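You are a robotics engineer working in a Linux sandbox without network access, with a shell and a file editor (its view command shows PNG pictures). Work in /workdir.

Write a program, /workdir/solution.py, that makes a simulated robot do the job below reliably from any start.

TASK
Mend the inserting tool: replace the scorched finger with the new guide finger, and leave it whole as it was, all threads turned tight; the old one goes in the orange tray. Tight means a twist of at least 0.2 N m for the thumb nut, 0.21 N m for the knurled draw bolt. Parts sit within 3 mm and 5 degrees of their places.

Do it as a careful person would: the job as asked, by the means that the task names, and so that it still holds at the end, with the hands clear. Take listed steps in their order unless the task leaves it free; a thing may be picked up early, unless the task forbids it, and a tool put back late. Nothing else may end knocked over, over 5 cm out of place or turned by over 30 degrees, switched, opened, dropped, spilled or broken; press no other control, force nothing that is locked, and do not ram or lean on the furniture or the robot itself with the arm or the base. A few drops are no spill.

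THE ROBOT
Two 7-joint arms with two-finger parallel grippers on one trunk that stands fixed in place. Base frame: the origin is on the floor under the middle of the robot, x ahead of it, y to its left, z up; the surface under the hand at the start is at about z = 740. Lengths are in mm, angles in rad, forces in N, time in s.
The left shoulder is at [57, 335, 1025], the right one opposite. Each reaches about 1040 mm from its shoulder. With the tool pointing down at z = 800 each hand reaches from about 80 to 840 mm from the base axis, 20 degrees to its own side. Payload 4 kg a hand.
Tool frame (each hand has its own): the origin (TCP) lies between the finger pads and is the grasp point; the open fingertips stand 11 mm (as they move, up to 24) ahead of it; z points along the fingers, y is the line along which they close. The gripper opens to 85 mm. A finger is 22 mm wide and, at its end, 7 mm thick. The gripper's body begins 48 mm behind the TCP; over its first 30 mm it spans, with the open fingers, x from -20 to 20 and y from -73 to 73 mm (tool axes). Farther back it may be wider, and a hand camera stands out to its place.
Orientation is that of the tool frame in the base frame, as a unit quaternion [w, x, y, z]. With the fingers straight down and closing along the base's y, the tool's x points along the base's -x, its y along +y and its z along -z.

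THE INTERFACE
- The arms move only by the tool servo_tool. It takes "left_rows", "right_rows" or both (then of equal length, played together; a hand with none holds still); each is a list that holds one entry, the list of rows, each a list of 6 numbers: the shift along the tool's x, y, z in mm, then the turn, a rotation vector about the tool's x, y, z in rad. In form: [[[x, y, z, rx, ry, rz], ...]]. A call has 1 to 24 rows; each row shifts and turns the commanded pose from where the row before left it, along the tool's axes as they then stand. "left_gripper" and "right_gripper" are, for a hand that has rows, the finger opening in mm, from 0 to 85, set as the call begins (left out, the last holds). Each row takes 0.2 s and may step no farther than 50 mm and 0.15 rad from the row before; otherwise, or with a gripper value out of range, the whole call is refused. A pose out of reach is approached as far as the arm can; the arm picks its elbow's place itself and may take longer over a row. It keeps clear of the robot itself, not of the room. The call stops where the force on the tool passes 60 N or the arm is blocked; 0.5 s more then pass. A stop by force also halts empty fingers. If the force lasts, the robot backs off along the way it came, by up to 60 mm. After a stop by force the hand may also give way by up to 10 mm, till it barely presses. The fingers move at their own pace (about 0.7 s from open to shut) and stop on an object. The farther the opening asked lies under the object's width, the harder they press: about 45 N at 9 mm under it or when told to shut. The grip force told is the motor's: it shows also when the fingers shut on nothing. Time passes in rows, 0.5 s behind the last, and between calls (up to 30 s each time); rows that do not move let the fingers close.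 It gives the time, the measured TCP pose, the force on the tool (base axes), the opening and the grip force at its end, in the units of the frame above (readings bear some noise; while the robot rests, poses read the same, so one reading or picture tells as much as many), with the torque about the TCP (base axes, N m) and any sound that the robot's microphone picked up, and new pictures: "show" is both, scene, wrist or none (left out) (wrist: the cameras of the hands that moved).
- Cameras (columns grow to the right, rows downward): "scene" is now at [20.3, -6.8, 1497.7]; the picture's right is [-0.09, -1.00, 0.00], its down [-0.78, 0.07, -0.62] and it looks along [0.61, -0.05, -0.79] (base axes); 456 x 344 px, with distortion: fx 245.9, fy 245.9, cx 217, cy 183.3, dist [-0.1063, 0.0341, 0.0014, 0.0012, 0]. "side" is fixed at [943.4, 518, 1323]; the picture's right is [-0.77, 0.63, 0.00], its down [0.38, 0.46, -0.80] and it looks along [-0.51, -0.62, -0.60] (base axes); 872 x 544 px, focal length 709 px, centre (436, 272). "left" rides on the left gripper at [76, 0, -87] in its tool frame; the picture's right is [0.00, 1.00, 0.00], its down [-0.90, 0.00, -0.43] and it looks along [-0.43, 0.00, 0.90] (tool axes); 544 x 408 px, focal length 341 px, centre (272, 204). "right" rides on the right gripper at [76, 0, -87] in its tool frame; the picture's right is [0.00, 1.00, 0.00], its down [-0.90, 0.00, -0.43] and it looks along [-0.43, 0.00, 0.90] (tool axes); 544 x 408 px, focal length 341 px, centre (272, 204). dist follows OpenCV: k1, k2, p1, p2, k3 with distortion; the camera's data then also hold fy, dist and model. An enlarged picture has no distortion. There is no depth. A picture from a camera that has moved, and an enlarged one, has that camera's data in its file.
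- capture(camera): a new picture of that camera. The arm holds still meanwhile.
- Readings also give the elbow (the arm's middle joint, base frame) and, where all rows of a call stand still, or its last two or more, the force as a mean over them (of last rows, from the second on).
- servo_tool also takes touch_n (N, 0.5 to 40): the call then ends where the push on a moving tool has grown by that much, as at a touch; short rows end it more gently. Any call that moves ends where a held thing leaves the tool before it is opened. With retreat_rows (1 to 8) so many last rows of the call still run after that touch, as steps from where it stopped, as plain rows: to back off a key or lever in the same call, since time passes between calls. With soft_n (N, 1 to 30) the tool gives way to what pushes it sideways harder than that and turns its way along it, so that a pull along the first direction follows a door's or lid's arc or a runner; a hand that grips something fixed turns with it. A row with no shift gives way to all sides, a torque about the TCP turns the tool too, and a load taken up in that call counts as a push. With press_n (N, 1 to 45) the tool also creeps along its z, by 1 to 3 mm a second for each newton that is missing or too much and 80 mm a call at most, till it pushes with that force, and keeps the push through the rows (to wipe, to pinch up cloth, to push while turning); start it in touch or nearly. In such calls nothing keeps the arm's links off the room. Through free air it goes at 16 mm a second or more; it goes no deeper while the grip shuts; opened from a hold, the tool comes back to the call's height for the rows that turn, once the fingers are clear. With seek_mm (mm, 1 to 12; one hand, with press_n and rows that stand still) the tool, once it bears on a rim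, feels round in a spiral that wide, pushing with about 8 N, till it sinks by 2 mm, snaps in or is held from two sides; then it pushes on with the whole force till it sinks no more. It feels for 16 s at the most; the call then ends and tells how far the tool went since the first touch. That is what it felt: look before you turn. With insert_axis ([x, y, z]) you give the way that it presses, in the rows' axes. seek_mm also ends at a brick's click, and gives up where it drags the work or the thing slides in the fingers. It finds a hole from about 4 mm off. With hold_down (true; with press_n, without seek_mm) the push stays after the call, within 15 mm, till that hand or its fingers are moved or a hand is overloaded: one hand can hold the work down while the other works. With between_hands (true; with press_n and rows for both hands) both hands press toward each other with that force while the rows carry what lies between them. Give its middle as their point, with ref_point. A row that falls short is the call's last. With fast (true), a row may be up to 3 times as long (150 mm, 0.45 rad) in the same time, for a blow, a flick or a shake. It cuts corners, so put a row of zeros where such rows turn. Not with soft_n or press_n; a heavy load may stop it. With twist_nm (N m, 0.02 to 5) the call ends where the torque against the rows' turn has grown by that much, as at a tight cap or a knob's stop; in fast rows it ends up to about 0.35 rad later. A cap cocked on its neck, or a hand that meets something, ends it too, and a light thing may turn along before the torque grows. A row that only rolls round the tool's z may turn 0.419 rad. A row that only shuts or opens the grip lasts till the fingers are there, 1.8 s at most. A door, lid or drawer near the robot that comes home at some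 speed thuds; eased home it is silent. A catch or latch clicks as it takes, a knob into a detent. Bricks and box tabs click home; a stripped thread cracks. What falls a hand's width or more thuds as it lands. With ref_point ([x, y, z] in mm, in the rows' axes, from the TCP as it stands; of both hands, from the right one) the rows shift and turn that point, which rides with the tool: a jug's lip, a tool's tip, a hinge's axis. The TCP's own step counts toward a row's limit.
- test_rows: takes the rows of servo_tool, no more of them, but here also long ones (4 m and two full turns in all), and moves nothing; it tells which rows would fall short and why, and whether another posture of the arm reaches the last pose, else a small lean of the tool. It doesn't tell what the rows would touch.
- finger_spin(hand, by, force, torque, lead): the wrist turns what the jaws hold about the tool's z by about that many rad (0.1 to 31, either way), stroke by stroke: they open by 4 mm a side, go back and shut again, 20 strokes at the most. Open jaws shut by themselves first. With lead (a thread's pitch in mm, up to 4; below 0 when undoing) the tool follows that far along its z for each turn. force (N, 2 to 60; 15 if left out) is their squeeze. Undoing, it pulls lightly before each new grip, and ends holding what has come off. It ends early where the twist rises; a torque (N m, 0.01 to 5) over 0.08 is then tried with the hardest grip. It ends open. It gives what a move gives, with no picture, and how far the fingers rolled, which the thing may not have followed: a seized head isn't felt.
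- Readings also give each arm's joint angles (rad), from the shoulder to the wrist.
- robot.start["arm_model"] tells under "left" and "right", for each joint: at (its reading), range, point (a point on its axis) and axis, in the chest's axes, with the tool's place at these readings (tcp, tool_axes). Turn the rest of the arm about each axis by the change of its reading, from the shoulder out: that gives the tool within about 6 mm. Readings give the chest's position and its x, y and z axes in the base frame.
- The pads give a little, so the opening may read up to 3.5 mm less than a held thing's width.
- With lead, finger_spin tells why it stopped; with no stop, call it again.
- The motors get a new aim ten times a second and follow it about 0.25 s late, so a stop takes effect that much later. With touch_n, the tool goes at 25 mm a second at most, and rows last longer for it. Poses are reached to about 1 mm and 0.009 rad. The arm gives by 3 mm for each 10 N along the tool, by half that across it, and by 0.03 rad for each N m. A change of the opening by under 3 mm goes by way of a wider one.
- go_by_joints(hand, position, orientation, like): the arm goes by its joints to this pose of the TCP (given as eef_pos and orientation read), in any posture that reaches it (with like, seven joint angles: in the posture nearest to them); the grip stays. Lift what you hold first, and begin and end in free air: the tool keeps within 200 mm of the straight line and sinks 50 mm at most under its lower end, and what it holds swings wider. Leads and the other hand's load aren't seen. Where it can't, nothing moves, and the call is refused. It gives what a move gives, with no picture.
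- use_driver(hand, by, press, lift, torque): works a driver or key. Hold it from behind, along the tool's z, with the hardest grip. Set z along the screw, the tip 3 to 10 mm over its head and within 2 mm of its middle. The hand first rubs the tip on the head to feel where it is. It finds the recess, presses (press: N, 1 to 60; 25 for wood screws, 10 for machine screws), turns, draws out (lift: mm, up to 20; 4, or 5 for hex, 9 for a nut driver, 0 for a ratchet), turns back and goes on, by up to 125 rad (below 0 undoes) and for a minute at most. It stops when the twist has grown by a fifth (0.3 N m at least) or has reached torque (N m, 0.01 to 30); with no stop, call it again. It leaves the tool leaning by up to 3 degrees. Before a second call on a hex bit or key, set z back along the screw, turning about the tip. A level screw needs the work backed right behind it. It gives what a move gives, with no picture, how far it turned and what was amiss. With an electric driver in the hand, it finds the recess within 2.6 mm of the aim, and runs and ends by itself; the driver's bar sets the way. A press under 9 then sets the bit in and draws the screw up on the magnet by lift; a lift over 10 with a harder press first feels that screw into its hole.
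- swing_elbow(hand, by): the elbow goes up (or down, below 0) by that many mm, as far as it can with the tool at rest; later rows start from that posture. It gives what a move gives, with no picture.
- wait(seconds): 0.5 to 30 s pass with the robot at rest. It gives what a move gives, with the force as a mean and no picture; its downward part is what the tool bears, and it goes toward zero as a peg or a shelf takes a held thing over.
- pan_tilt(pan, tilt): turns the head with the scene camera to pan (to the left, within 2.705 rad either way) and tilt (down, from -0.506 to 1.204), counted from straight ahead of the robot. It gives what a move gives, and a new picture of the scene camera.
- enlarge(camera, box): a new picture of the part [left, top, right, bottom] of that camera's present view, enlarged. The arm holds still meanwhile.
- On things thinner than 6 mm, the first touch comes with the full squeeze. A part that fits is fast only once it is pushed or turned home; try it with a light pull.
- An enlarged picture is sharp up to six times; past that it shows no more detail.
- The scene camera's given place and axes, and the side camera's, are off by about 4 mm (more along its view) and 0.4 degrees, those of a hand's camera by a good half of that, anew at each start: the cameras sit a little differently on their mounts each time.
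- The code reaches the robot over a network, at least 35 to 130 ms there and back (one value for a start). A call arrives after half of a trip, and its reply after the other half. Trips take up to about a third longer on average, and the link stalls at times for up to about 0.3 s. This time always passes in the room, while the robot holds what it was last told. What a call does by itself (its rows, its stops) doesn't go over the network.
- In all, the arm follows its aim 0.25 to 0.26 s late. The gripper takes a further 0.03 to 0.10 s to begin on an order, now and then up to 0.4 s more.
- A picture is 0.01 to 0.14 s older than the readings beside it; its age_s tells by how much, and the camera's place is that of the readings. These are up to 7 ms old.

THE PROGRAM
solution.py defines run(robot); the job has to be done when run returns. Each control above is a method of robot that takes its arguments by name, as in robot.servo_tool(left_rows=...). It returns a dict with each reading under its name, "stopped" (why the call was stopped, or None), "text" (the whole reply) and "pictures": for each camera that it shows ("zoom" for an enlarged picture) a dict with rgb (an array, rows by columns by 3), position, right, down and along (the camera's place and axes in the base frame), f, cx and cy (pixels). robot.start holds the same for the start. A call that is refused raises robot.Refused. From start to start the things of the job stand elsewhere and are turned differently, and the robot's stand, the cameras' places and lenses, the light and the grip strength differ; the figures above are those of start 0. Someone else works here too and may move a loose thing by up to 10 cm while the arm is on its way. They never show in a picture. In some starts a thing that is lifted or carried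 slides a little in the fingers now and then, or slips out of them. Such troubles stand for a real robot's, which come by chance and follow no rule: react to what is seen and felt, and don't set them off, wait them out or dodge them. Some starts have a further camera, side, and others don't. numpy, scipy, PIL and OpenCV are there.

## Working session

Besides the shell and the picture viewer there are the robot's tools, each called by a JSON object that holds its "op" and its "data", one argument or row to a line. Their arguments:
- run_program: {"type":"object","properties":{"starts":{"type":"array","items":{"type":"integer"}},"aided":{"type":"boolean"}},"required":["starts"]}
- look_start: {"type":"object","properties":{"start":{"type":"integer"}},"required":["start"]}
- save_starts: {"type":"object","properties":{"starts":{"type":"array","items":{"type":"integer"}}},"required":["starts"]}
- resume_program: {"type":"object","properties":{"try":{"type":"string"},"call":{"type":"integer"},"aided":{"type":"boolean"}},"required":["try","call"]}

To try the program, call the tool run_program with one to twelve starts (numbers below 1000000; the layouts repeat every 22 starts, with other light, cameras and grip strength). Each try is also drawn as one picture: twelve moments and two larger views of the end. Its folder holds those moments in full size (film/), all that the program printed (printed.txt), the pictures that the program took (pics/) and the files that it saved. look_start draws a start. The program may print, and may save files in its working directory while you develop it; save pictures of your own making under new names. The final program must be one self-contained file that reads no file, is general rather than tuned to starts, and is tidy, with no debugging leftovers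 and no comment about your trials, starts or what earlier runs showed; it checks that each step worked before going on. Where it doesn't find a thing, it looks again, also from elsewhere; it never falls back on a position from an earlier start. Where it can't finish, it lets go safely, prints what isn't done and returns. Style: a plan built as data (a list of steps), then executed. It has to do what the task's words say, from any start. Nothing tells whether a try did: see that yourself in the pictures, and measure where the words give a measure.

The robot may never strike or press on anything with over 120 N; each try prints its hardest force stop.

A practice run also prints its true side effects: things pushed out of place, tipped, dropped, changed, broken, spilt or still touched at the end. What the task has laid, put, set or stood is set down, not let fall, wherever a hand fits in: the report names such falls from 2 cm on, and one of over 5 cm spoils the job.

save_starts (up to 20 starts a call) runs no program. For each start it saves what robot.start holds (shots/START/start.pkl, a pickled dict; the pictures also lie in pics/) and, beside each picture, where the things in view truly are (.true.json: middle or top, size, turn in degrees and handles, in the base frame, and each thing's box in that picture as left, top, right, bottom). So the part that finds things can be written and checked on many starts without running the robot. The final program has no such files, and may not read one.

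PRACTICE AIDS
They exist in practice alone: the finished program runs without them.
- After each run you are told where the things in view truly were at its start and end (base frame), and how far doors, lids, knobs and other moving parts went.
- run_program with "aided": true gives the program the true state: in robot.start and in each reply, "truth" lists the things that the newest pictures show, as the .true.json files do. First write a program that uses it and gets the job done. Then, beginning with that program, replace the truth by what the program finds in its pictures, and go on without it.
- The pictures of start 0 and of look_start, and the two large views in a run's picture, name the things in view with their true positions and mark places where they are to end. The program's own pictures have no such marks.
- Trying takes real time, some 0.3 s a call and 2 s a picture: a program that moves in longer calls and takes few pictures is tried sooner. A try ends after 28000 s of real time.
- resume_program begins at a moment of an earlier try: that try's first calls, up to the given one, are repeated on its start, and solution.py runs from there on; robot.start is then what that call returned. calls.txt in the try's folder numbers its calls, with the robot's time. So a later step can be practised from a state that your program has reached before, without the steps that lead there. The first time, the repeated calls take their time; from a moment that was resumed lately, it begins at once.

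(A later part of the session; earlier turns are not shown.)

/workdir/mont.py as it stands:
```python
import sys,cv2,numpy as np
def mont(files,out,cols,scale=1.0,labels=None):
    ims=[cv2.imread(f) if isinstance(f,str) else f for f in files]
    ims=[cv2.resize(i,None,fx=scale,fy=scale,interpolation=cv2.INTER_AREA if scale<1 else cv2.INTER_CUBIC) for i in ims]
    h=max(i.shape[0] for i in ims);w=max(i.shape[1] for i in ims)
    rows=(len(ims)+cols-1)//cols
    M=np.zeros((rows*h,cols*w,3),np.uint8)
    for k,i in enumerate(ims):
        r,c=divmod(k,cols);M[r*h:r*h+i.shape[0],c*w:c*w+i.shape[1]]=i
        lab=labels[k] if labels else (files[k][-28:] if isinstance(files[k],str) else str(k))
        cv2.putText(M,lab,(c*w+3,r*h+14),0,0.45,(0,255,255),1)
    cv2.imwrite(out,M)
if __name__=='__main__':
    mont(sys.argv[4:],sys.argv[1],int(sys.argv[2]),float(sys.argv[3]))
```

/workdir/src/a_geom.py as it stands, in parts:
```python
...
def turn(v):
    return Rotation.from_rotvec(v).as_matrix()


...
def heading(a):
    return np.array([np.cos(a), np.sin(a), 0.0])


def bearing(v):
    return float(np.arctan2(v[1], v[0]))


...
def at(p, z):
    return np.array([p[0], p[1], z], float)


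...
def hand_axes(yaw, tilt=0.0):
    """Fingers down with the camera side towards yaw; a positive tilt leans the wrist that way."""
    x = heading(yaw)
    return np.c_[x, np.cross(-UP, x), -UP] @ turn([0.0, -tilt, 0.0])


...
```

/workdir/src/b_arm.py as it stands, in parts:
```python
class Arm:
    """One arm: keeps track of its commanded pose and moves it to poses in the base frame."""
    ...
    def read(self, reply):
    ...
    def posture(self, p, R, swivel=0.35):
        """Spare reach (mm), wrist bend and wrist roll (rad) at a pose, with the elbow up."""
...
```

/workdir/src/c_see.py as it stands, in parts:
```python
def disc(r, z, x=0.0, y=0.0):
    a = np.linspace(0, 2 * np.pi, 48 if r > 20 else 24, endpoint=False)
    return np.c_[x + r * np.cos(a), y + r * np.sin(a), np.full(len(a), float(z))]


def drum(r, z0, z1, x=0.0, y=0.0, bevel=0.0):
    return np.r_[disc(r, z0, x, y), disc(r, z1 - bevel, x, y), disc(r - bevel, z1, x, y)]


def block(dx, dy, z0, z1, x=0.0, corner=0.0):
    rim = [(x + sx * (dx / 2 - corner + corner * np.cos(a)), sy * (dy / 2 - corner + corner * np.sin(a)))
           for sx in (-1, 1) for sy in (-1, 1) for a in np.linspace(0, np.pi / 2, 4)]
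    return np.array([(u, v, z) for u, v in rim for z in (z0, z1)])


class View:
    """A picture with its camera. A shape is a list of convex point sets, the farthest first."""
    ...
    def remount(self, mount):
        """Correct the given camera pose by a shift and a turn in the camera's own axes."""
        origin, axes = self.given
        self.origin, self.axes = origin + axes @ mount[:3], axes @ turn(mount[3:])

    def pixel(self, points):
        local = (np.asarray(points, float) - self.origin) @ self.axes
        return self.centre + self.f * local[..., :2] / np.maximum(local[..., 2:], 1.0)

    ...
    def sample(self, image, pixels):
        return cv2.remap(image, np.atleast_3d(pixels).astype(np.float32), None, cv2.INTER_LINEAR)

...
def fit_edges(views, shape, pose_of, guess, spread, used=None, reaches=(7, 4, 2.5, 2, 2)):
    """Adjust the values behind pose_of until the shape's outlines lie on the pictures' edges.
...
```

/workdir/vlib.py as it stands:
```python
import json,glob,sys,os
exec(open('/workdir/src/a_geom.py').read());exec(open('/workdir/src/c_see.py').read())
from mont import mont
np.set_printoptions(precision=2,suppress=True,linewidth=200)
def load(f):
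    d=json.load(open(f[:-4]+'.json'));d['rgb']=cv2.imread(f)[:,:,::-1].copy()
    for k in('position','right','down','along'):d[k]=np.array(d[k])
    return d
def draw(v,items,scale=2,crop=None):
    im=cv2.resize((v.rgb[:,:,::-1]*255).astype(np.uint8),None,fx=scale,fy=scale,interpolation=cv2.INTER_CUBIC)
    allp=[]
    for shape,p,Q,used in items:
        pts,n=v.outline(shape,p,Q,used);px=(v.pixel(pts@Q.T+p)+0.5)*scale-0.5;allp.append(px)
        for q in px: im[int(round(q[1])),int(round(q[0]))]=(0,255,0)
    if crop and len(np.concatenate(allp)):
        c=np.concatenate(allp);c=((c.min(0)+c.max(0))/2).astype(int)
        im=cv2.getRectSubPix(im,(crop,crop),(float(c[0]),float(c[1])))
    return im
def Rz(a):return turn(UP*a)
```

```bash
cd /workdir && cat e13.py | cut -c1-200; cut -c1-200 runs/023_start0/printed.txt | grep -v "^ *T " | tail -32; python3 - <<'E'
import pickle
exec(open('src/a_geom.py').read());exec(open('src/b_arm.py').read())
class R:start=pickle.load(open('shots/4/start.pkl','rb'))
A=Arm(R,'left');print(A.shoulder,A.upper,A.fore,A.wrist,[j for j in R.start['arm_model']['left']['range']])
for z in(822,830,877,930):
  for p in([755,111,z],[711,67,z]):
    print(p,[round(A.posture(np.array(p,float),hand_axes(bearing(A.shoulder-p),np.radians(t)))[0],1) for t in(0,2,4,6,8,12)])
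E
```

```text
def run(robot):
    lg=Logged(robot);L=Arm(lg,'left');side=lg.capture(camera='side')['pictures']['side']
    N=np.array([605,162,0.]);d=np.radians
    def nut():
        t=find(L.reply,'nut',N);print('      nut',t['centre'],t['yaw'],t['tilt'])
    L.settle(at(N,831));L.move(at(N,815),speed=12,touch_n=4);nut()
    z=L.p[2]
    # own strokes
    y0=bearing(L.R[:,0])
    def roll(a,dz=0,step=0.41,**k):
        n=int(np.ceil(abs(a)/step));p,R=L.aim_p,L.aim_R
        return L.servo([(p+UP*dz*i/n,R@turn([0,0,a*i/n])) for i in range(1,n+1)],**k)
    L.move(at(N,z-1));nut()
    roll(2.2,twist_nm=0.15);nut()
    for i in range(10):
        L.grip(33);roll(-4.6);L.move(at(N,z-1-(2.2+4.6*(i+0.5))/6.283),grip=20);
        s=roll(4.6,twist_nm=0.15);nut()
        if s:break
    for i in range(8):
        roll(0.02);nut()
        if abs(L.torque[2])>0.4:break
left_force: [0.4, -0.8, -0.3]
left_mean force: [0.2, -0.19, -0.17]
left_wrist_torque: [0.03, 0.01, 0.0]
left_opening: 24.7
left_grasp_force: 43.0
left_joint angles: [0.03, 0.915, -0.524, 1.326, 0.48, 1.03, 1.386]
left_elbow: [392.2, 329.1, 1283.7]
right_eef_pos: [330.8, -481.1, 1082.0]
right_orientation: [-0.001, 0.966, -0.259, -0.001]
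right_force: [-0.1, 0.8, 0.2]
right_mean force: [-0.1, -0.07, -0.07]
right_wrist_torque: [-0.08, -0.01, 0.03]
right_opening: 16.1
right_grasp_force: 0.1
right_joint angles: [1.286, 0.091, 1.951, 1.768, -0.087, 1.408, 0.157]
right_elbow: [85.6, -291.9, 1441.3]
chest position: [-0.1, 0.0, 1024.7]
chest axes: [[1.0, 0.0, 0.0], [0.0, 1.0, 0.0], [0.0, 0.0, 1.0]]
head pan, tilt: [-0.089, 0.906]
  #3 [1046.2] servo l rows=1 gripper=33.0: p [604.9 161.6 814.3] lean [-0.3 -0. ] yaw -115.6 F [ 0.3 -0.  -0.1] T [0.02, 0.0, -0.05] op 32.9 0.1 j7 1.386 el [ 392  329 1284]
  #4 [1047.5] servo l rows=3: p [605.7 161.7 814.7] lean [-0.4 -0. ] yaw -58.2 F [ 0.6  0.2 -0.3] T [0.02, 0.01, 0.0] op 32.9 0.1 j7 0.845 el [ 356  213 1303]
  #5 [1048.5] servo l rows=1 gripper=0.0: p [605.5 161.6 814.5] lean [-0.6 -0.1] yaw -58.3 F [-0.3  0.1  0.3] T [0.0, 0.08, 0.01] op 25.2 44.7 j7 0.845 el [ 356  213 1303]
0 yaw -58.7 ([605.0, 162.0, 798.0], -131.0) [0.1, 0.04, 0.06] [-0.3 -0.1  0.7] 25.2 None
1 yaw -59.3 ([605.0, 162.0, 798.0], -132.0) [0.01, -0.07, 0.09] [ 0.  -2.   0.3] 25.2 None
2 yaw -59.7 ([605.0, 162.0, 798.0], -132.0) [0.02, -0.05, 0.08] [-0.5 -1.2  0.1] 25.2 None
3 yaw -60.3 ([605.0, 162.0, 798.0], -133.0) [-0.03, 0.01, 0.14] [ 0.1 -0.3  0.2] 25.2 None
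4 yaw -60.9 ([605.0, 162.0, 798.0], -133.0) [-0.01, 0.03, 0.07] [ 0.1 -2.1 -0.1] 25.2 None
5 yaw -61.3 ([605.0, 162.0, 798.0], -134.0) [-0.04, 0.02, 0.09] [ 0.1 -2.8  0.3] 25.2 None
6 yaw -61.7 ([605.0, 162.0, 798.0], -134.0) [-0.01, -0.01, 0.09] [-0.4 -1.3  0.4] 25.2 None
7 yaw -62.3 ([605.0, 162.0, 798.0], -135.0) [0.01, 0.03, 0.12] [-0.7  0.   1.9] 25.2 None
8 yaw -63.1 ([605.0, 162.0, 798.0], -135.0) [0.01, 0.05, 0.12] [-0.3 -1.8  2.6] 25.2 None
9 yaw -63.5 ([605.0, 162.0, 798.0], -136.0) [-0.06, 0.02, 0.14] [ 0.3 -2.6  0.8] 25.2 None
[  60.   330.  1024.6] 420.8067014675503 314.4400896832336 309.50008077543373 [[-3.05433, 3.05433], [-2.19911, 2.19911], [-3.05433, 3.05433], [0.03491, 2.53073], [-3.05433, 3.05433], [-2.04204, 2.04204], [-3.05433, 3.05433]]
[755, 111, 822] [np.float64(-1.2), np.float64(9.5), np.float64(20.2), np.float64(31.0), np.float64(41.8), np.float64(63.4)]
[711, 67, 822] [np.float64(25.0), np.float64(35.7), np.float64(46.5), np.float64(57.3), np.float64(68.1), np.float64(89.7)]
[755, 111, 830] [np.float64(-2.4), np.float64(8.3), np.float64(19.0), np.float64(29.8), np.float64(40.6), np.float64(62.2)]
[711, 67, 830] [np.float64(23.8), np.float64(34.5), np.float64(45.2), np.float64(56.0), np.float64(66.8), np.float64(88.4)]
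[755, 111, 877] [np.float64(-11.2), np.float64(-0.6), np.float64(10.0), np.float64(20.7), np.float64(31.5), np.float64(53.0)]
[711, 67, 877] [np.float64(14.7), np.float64(25.3), np.float64(35.9), np.float64(46.6), np.float64(57.3), np.float64(78.9)]
[755, 111, 930] [np.float64(-24.5), np.float64(-14.1), np.float64(-3.6), np.float64(7.0), np.float64(17.6), np.float64(39.1)]
[711, 67, 930] [np.float64(1.0), np.float64(11.4), np.float64(21.8), np.float64(32.4), np.float64(43.0), np.float64(64.4)]
```

```bash
cd /workdir && ls runs/017_start0/pics runs/018_start0/pics runs/019_start0/pics runs/020_start0/pics runs/021_start0/pics | grep png | tr '\n' ' '; python3 mont.py v/a.png 4 0.9 $(ls runs/018_start0/pics/*.png runs/019_start0/pics/*.png runs/020_start0/pics/*.png | grep -v /000_ | head -16)
```

```text
020_side.png 023_zoom.png 029_left.png 034_zoom.png 035_left.png 041_left.png 046_zoom.png 062_side.png 071_left.png 073_left.png 083_zoom.png 085_left.png 086_zoom.png 092_left.png 093_left.png 103_zoom.png 105_left.png 106_zoom.png 111_left.png 112_left.png 113_side.png 114_left.png 119_zoom.png 120_left.png 121_zoom.png 127_left.png 128_left.png 135_zoom.png 136_left.png 137_zoom.png 138_left.png 139_zoom.png 143_zoom.png 145_left.png 147_left.png 148_side.png 151_right.png 152_zoom.png 157_right.png 158_zoom.png 161_right.png 162_zoom.png 196_zoom.png 198_right.png 199_zoom.png 205_side.png 242_zoom.png 271_zoom.png 
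```

View /workdir/v/a.png

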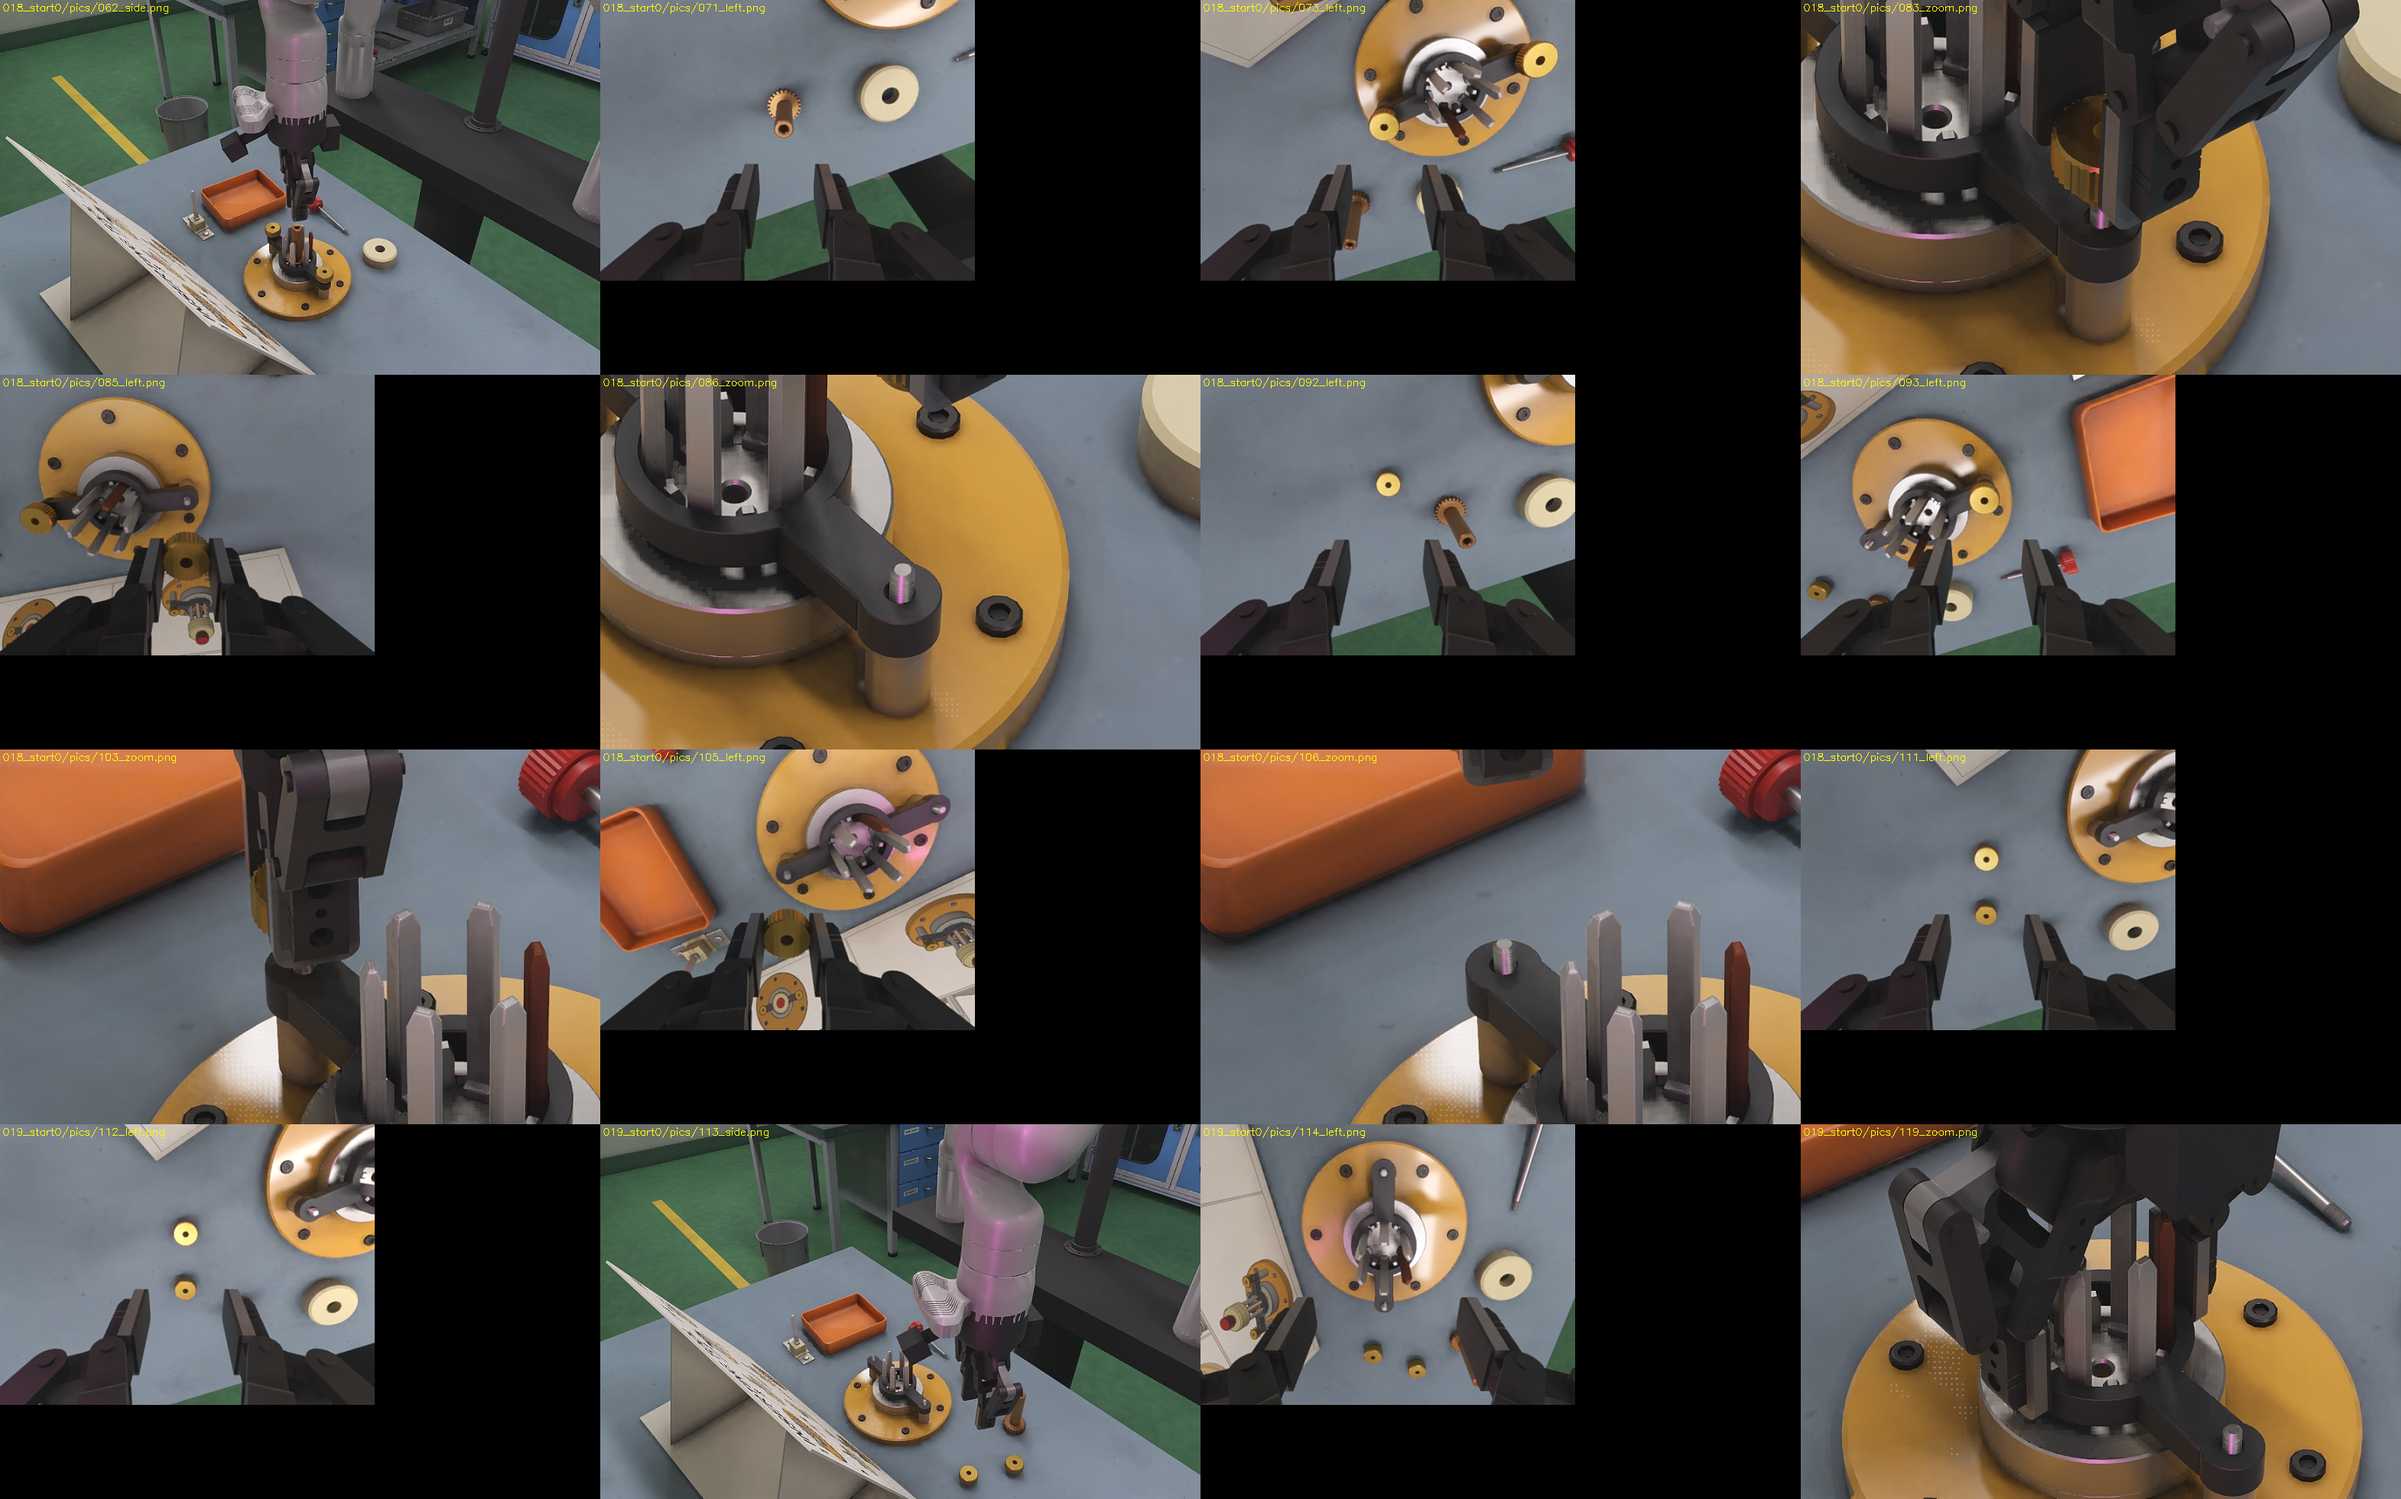

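```bash
cd /workdir && python3 mont.py v/a.png 4 1.05 $(for s in 0 2 4 7 13 15 20 21; do ls runs/026_start$s/pics/*_scene.png | tail -1; ls runs/026_start$s/pics/*_zoom.png | head -1; done); cat runs/026_start0/pics/010_zoom.json | tr -d ' \n'; echo; cat runs/026_start0/pics/012_left.json | tr -d ' \n'
```

```text
{"position":[20.3,-6.7,1497.7],"right":[-0.0891,-0.996,0.0],"down":[-0.7839,0.0701,-0.617],"along":[0.6145,-0.055,-0.787],"f":488.4,"cx":318.1,"cy":166.0,"age_s":0.116}
{"position":[693.3,61.2,1000.6],"right":[-0.3917,-0.9201,-0.0003],"down":[-0.8294,0.353,0.4331],"along":[-0.3984,0.1699,-0.9013],"f":340.9,"cx":272.0,"cy":204.0,"age_s":0.124}
```

View /workdir/v/a.png

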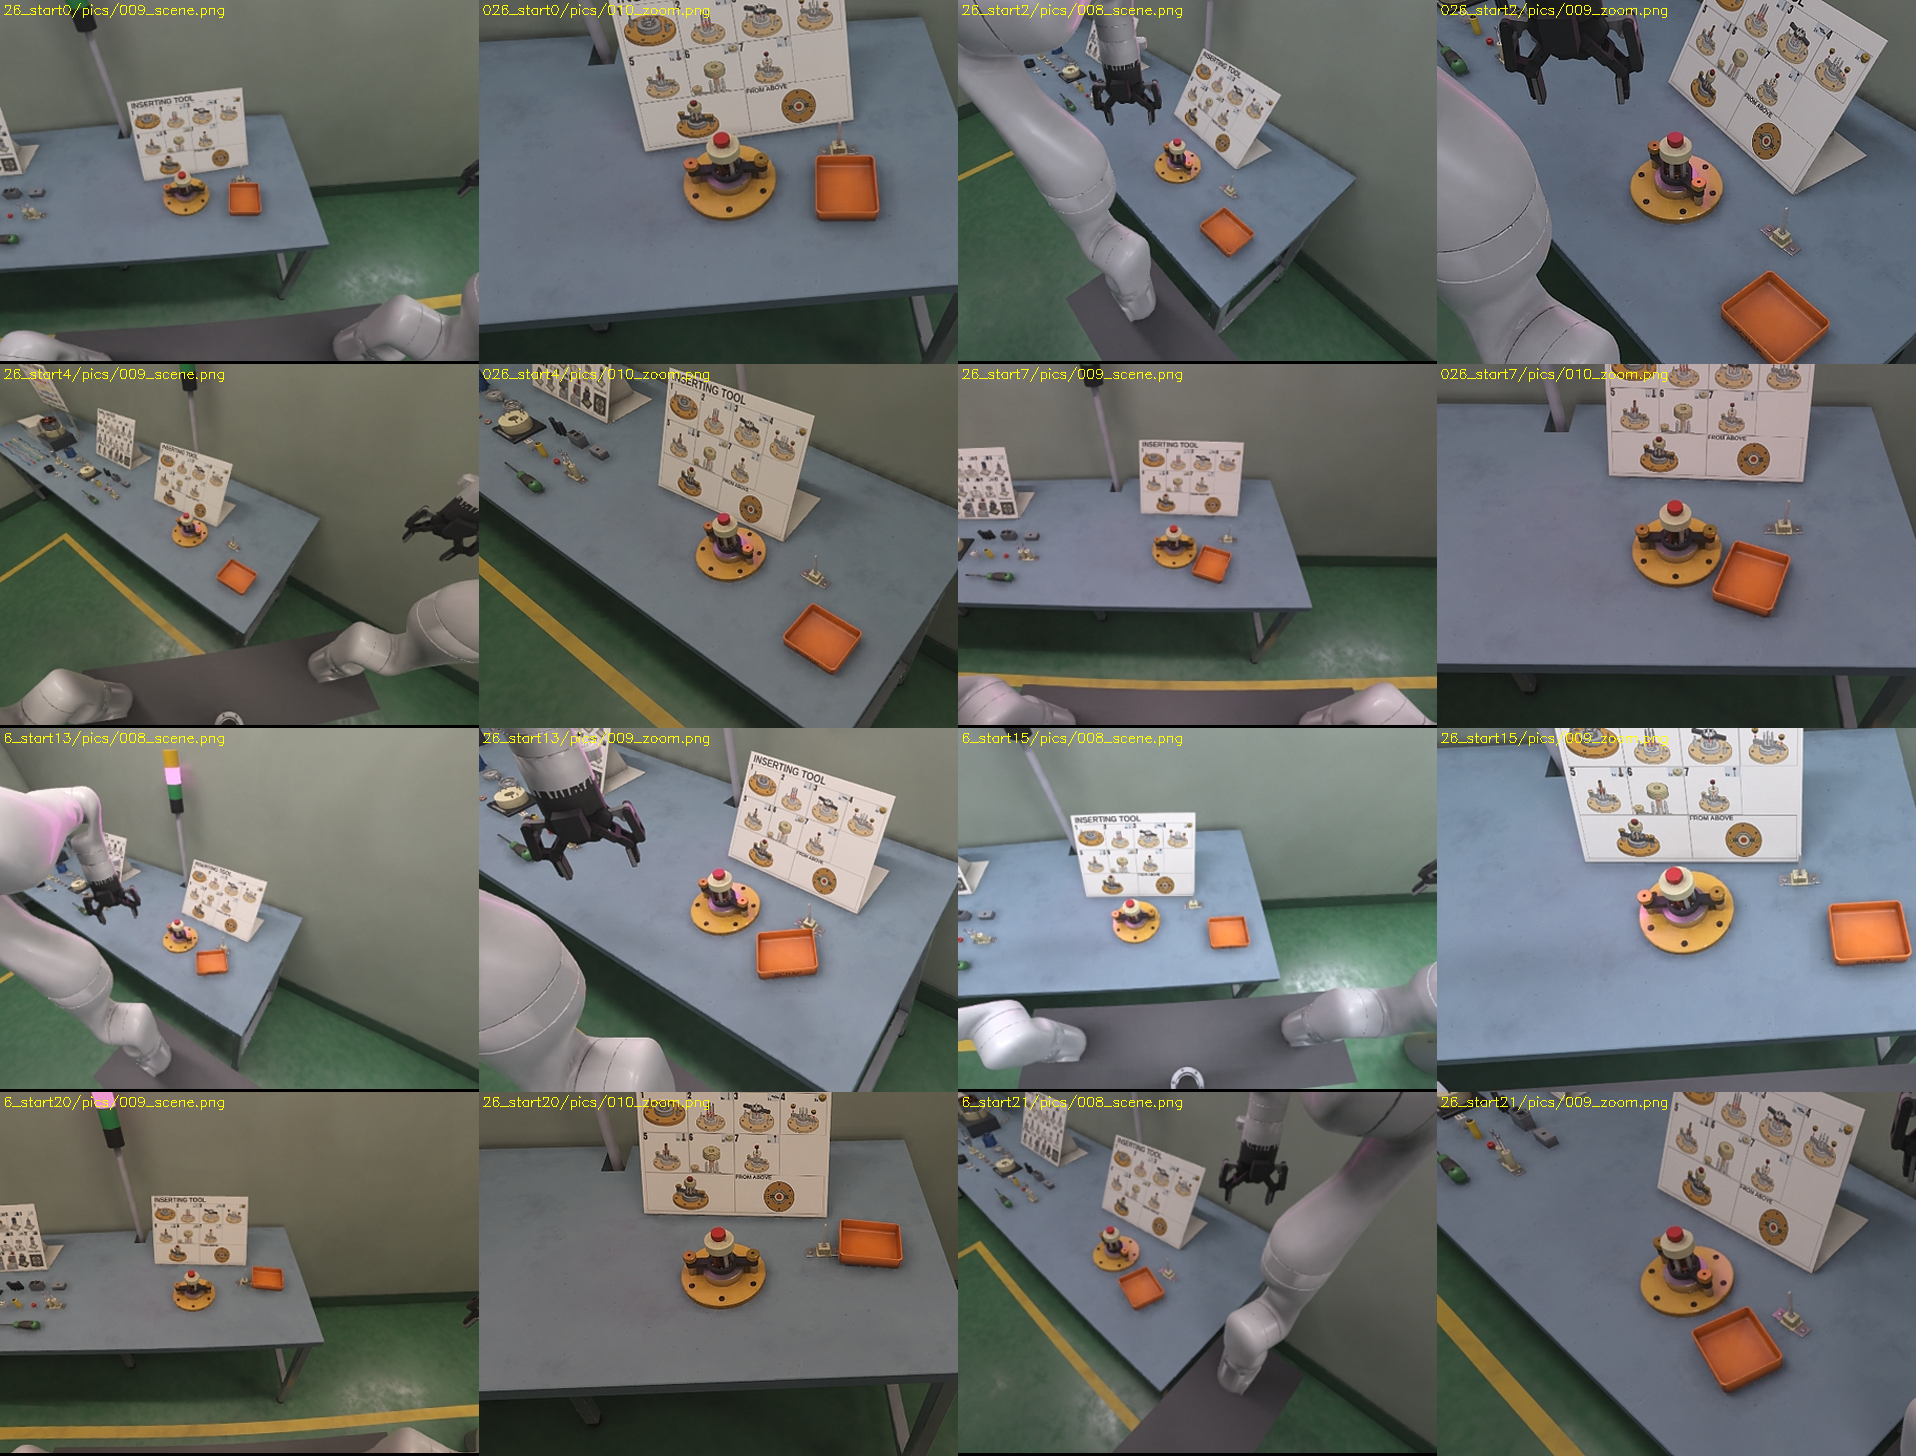

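```bash
cd /workdir && cat > g2.py <<'E'
from vlib import *
S=[0,2,4,7,13,15,20,21];D={}
for s in S:
    info=json.loads(open(f'runs/026_start{s}/printed.txt').read().strip().split('\n')[-1])
    fs=[x for x in sorted(glob.glob(f'runs/026_start{s}/pics/*_{info["side"]}.png')) if '/000_' not in x]
    D[s]=(info,[View(load(f)) for f in fs[:4]])
def tool():
    P=[drum(85,0,13.6,bevel=1.0)]+[drum(5.5,13.6,17.2,*(70*heading(np.radians(30+60*k))[:2])) for k in range(6)]
    P+=[drum(38,13.6,34),block(144,20,38,50,corner=10),drum(29.5,38,50)]
    for x in(-62,62):P+=[drum(12.3,54,67,x),disc(3,67,x)]
    P+=[drum(23,50,90),drum(28,89,110,bevel=2),drum(13.5,114,127,bevel=.7)]
    return P
used=[0,1,2,3,4,5,6,10,11,12,13,15,16];shape=tool()
def pose_fn(views):
    def f(x):
        for v in views:v.remount(x[4:])
        return np.array([x[0],x[1],x[2]]),Rz(x[3])
    return f
for sz in(0.3,3):
  print('z spread',sz)
  for s,(info,views) in D.items():
    x0=np.r_[info['C'][:2],740,info['yaw'],np.zeros(6)]
    x,q=fit_edges(views,shape,pose_fn(views),x0,[10,10,sz,0.1,2,2,2,.005,.005,.005],used,reaches=(8,6,4,2.5,2,2))
    print(s,x[:3]-x0[:3],np.degrees(x[3]-info['yaw']).round(2),x[4:7],np.degrees(x[7:]),round(q,2))
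    if sz==3:continue
    o=[]
    for v in views:
        y,q=fit_edges([v],shape,lambda y:(y[:3],Rz(y[3])@turn([y[4],y[5],0])),np.r_[x[:4],0,0],[3,3,3,.05,.02,.02],used,reaches=(3,2,2))
        o.append(f'{y[:3]-x[:3]} {np.degrees(y[3:]-[x[3],0,0]).round(1)} {q:.2f}')
    print('     ',' | '.join(o))
E
python3 g2.py; python3 - <<'E'
import json,pickle
d=json.load(open('/workdir/shots/4/pics/000_scene.true.json'));print([ (t['name'],t.get('centre')) for t in d['things']][:6], list(d))
E
```

```text
z spread 0.3
0 [-0.3   1.15 -0.23] 0.1 [-0.32 -0.08  2.81] [-0.14  0.27 -0.1 ] 0.82
      [0.13 0.13 0.02] [-0.1  0.   0. ] 0.81 | [-0.04 -0.01 -0.33] [ 0.1 -0.1 -0.1] 0.81 | [-0.12 -0.1  -0.26] [ 0.1 -0.1 -0. ] 0.85 | [-0.11  0.16  0.17] [-0.1 -0.1  0.1] 0.83
2 [-0.68  0.41 -0.38] -0.03 [-1.88 -0.51  1.07] [ 0.18 -0.42 -0.12] 0.82
      [0.37 0.05 0.  ] [-0.1  0.1  0. ] 0.87 | [-0.12 -0.05 -0.3 ] [ 0.  -0.  -0.2] 0.83 | [-0.19 -0.05  0.04] [ 0.  -0.1 -0.1] 0.87 | [-0.14 -0.2  -0.18] [-0.  -0.1 -0.1] 0.77
4 [-0.63  0.63  0.08] 0.02 [ 0.68  0.45 -0.99] [-0.3  -0.06 -0.12] 0.83
      [ 0.2  -0.08  0.28] [-0.1  0.1  0.1] 0.86 | [ 0.06  0.05 -0.08] [ 0.1  0.  -0. ] 0.85 | [-0.04 -0.   -0.06] [ 0.  -0.1 -0. ] 0.87 | [-0.05 -0.1  -0.31] [-0.   0.1 -0. ] 0.80
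7 [-0.44  0.79 -0.25] -0.31 [0.33 1.07 1.9 ] [-0.05 -0.08  0.29] 0.8
      [ 0.04 -0.35  0.04] [-0.   0.  -0.1] 0.81 | [-0.1  -0.02 -0.15] [ 0.1 -0.1 -0.1] 0.80 | [ 0.01  0.27 -0.18] [ 0.1 -0.1  0.1] 0.85 | [0.05 0.08 0.01] [-0.   0.1  0. ] 0.83
13 [ 0.88 -0.24 -0.49] 0.2 [3.06 0.56 2.47] [ 0.18  0.1  -0.01] 0.81
      [0.1  0.07 0.02] [-0.1  0.1  0.1] 0.84 | [ 0.11  0.04 -0.  ] [-0.   0.  -0.1] 0.86 | [-0.04 -0.16 -0.15] [-0.  -0.1 -0. ] 0.85 | [-0.34  0.03 -0.33] [-0.1 -0.2 -0. ] 0.79
15 [ 0.31  0.79 -0.67] -0.09 [-0.85 -0.79 -3.04] [0.17 0.08 0.34] 0.79
      [ 0.19 -0.13  0.22] [ 0.  0. -0.] 0.82 | [-0.04 -0.05 -0.14] [ 0.1 -0.1 -0.1] 0.73 | [-0.17 -0.   -0.08] [ 0.1 -0.1 -0. ] 0.84 | [-0.11  0.08 -0.25] [-0.1 -0.1  0.1] 0.83
20 [ 0.68 -0.67  0.09] -0.01 [ 3.7  -0.2   0.23] [-0.17  0.25 -0.06] 0.83
      [ 0.28 -0.17  0.08] [ 0.1  0.1 -0.1] 0.84 | [-0.05  0.15 -0.15] [ 0.1 -0.   0. ] 0.81 | [-0.06  0.11  0.01] [-0.  -0.1  0.1] 0.88 | [ 0.01 -0.15 -0.24] [-0.1  0.1  0.1] 0.83
21 [-0.81 -1.38 -0.97] -0.09 [ 1.27 -1.53 -0.73] [-0.11 -0.05  0.18] 0.82
      [ 0.26 -0.22 -0.01] [-0.   0.1  0.1] 0.85 | [-0.01 -0.01 -0.16] [ 0.   0.1 -0. ] 0.82 | [-0.17  0.18  0.05] [ 0. -0. -0.] 0.87 | [0.05 0.06 0.  ] [ 0.  -0.1  0.1] 0.79
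z spread 3
0 [-0.29  1.14 -0.29] 0.08 [-0.32 -0.12  2.87] [-0.15  0.27 -0.08] 0.81
2 [-0.66  0.43 -0.55] -0.02 [-1.91 -0.63  1.24] [ 0.16 -0.41 -0.13] 0.82
4 [-0.63  0.63  0.09] 0.03 [ 0.69  0.45 -0.98] [-0.3  -0.06 -0.12] 0.83
7 [-0.43  0.79 -0.32] -0.32 [0.3  1.04 1.95] [-0.05 -0.07  0.3 ] 0.8
13 [ 0.91 -0.22 -0.67] 0.21 [3.04 0.42 2.64] [ 0.16  0.11 -0.03] 0.81
15 [ 0.37  0.77 -1.06] -0.07 [-0.81 -0.99 -2.67] [0.15 0.07 0.32] 0.8
20 [ 0.67 -0.67  0.13] 0.0 [ 3.7  -0.2   0.19] [-0.18  0.25 -0.08] 0.84
21 [-0.74 -1.39 -1.41] -0.09 [ 1.25 -1.79 -0.31] [-0.14 -0.04  0.18] 0.83
[('guide finger', [696.0, 53.0, 797.0]), ('guide finger', [716.0, 48.0, 797.0]), ('guide finger', [730.0, 62.0, 797.0]), ('guide finger', [605.0, -124.0, 783.0]), ('guide finger', [691.0, 72.0, 797.0]), ('clamp ring', [711.0, 67.0, 784.0])] ['time_s', 'things']
```

```bash
cd /workdir && cat > g3.py <<'E'
from vlib import *
S=[0,2,4,7,13,15,20,21]
def hsv(c):
    h=cv2.cvtColor(np.float32(c).reshape(-1,1,3),cv2.COLOR_RGB2HSV)[:,0];h[:,0]=(h[:,0]+90)%360-90;return h
for s in S:
    info=json.loads(open(f'runs/026_start{s}/printed.txt').read().strip().split('\n')[-1])
    fs=[x for x in sorted(glob.glob(f'runs/026_start{s}/pics/*_{info["side"]}.png')) if '/000_' not in x]
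    zs=sorted(glob.glob(f'runs/026_start{s}/pics/*_zoom.png'))
    C=at(info['C'],740);Q=Rz(info['yaw'])
    for f in[fs[0],fs[2]]:
        v=View(load(f));o=[]
        for n,pts in(('table',disc(105,0)),('flange',disc(79,13.6)),('cap',disc(22,110)),('knob',disc(8,127)),('nut',np.r_[disc(8,67,62),disc(8,67,-62)]),('ring',np.array([[x,0,50] for x in(-40,-36,36,40)]))):
            c=v.sample(v.rgb,v.pixel(pts@Q.T+C)[None])[0];h=hsv(c)
            o.append(f'{n} '+'/'.join(f'{a:.0f}' for a in np.median(h,0)*[1,100,100]))
            if n=='table':o.append(str(np.round(np.median(c,0)*255)))
        print(s,' | '.join(o))
ims=[]
for s in S:
    info=json.loads(open(f'runs/026_start{s}/printed.txt').read().strip().split('\n')[-1])
    fs=[x for x in sorted(glob.glob(f'runs/026_start{s}/pics/*_{info["side"]}.png')) if '/000_' not in x]
    ims+=[fs[4],sorted(glob.glob(f'runs/026_start{s}/pics/*_zoom.png'))[-1]]
mont(ims,'v/a.png',4,0.9)
E
python3 g3.py
```

```text
0 table 211/13/46 | [102. 108. 114.] | flange 32/52/72 | cap 34/30/62 | knob 2/67/61 | nut 42/62/84 | ring 2/16/34
0 table 212/12/48 | [107. 115. 123.] | flange 34/64/74 | cap 38/28/80 | knob 2/69/75 | nut 35/65/74 | ring -13/12/25
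2 table 214/25/45 | [ 86.  97. 112.] | flange 32/46/60 | cap 37/20/49 | knob -2/58/46 | nut 45/55/74 | ring 135/15/37
2 table 215/25/48 | [ 93. 105. 122.] | flange 33/57/66 | cap 37/18/65 | knob -5/65/62 | nut 35/60/58 | ring 148/13/40
4 table 226/2/40 | [100.  99. 101.] | flange 31/57/69 | cap 32/37/59 | knob 4/62/51 | nut 42/52/87 | ring 21/23/30
4 table 231/3/38 | [95. 94. 95.] | flange 31/68/68 | cap 33/36/70 | knob 0/70/66 | nut 31/69/67 | ring 20/24/33
7 table 217/18/45 | [ 95.  95. 101.] | flange 32/48/74 | cap 33/23/80 | knob -0/60/78 | nut 42/58/89 | ring 7/7/30
7 table 218/18/55 | [117. 125. 141.] | flange 34/61/81 | cap 37/22/80 | knob 0/68/74 | nut 36/62/75 | ring -15/14/32
13 table 212/17/46 | [ 97. 106. 115.] | flange 35/48/65 | cap 39/24/58 | knob 1/62/56 | nut 46/49/73 | ring -61/5/24
13 table 213/17/48 | [101. 110. 123.] | flange 36/61/68 | cap 38/20/70 | knob -3/65/66 | nut 37/61/68 | ring -16/13/47
15 table 210/23/50 | [ 99. 111. 123.] | flange 36/47/68 | cap 46/18/62 | knob -0/60/60 | nut 47/54/78 | ring 227/10/28
15 table 211/22/56 | [112. 126. 143.] | flange 38/56/78 | cap 47/16/79 | knob 0/64/75 | nut 39/60/76 | ring 53/11/28
20 table 222/7/49 | [116. 118. 124.] | flange 31/51/74 | cap 32/32/67 | knob 2/63/66 | nut 42/53/88 | ring 19/21/48
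20 table 224/7/45 | [105. 106. 114.] | flange 32/66/66 | cap 35/31/72 | knob 2/72/68 | nut 34/65/58 | ring -8/13/22
21 table 217/17/53 | [114. 118. 126.] | flange 34/52/68 | cap 35/28/61 | knob 0/61/61 | nut 41/58/73 | ring -29/35/39
21 table 219/16/56 | [121. 129. 143.] | flange 32/52/81 | cap 35/21/81 | knob -2/54/76 | nut 41/58/87 | ring -29/30/50
```

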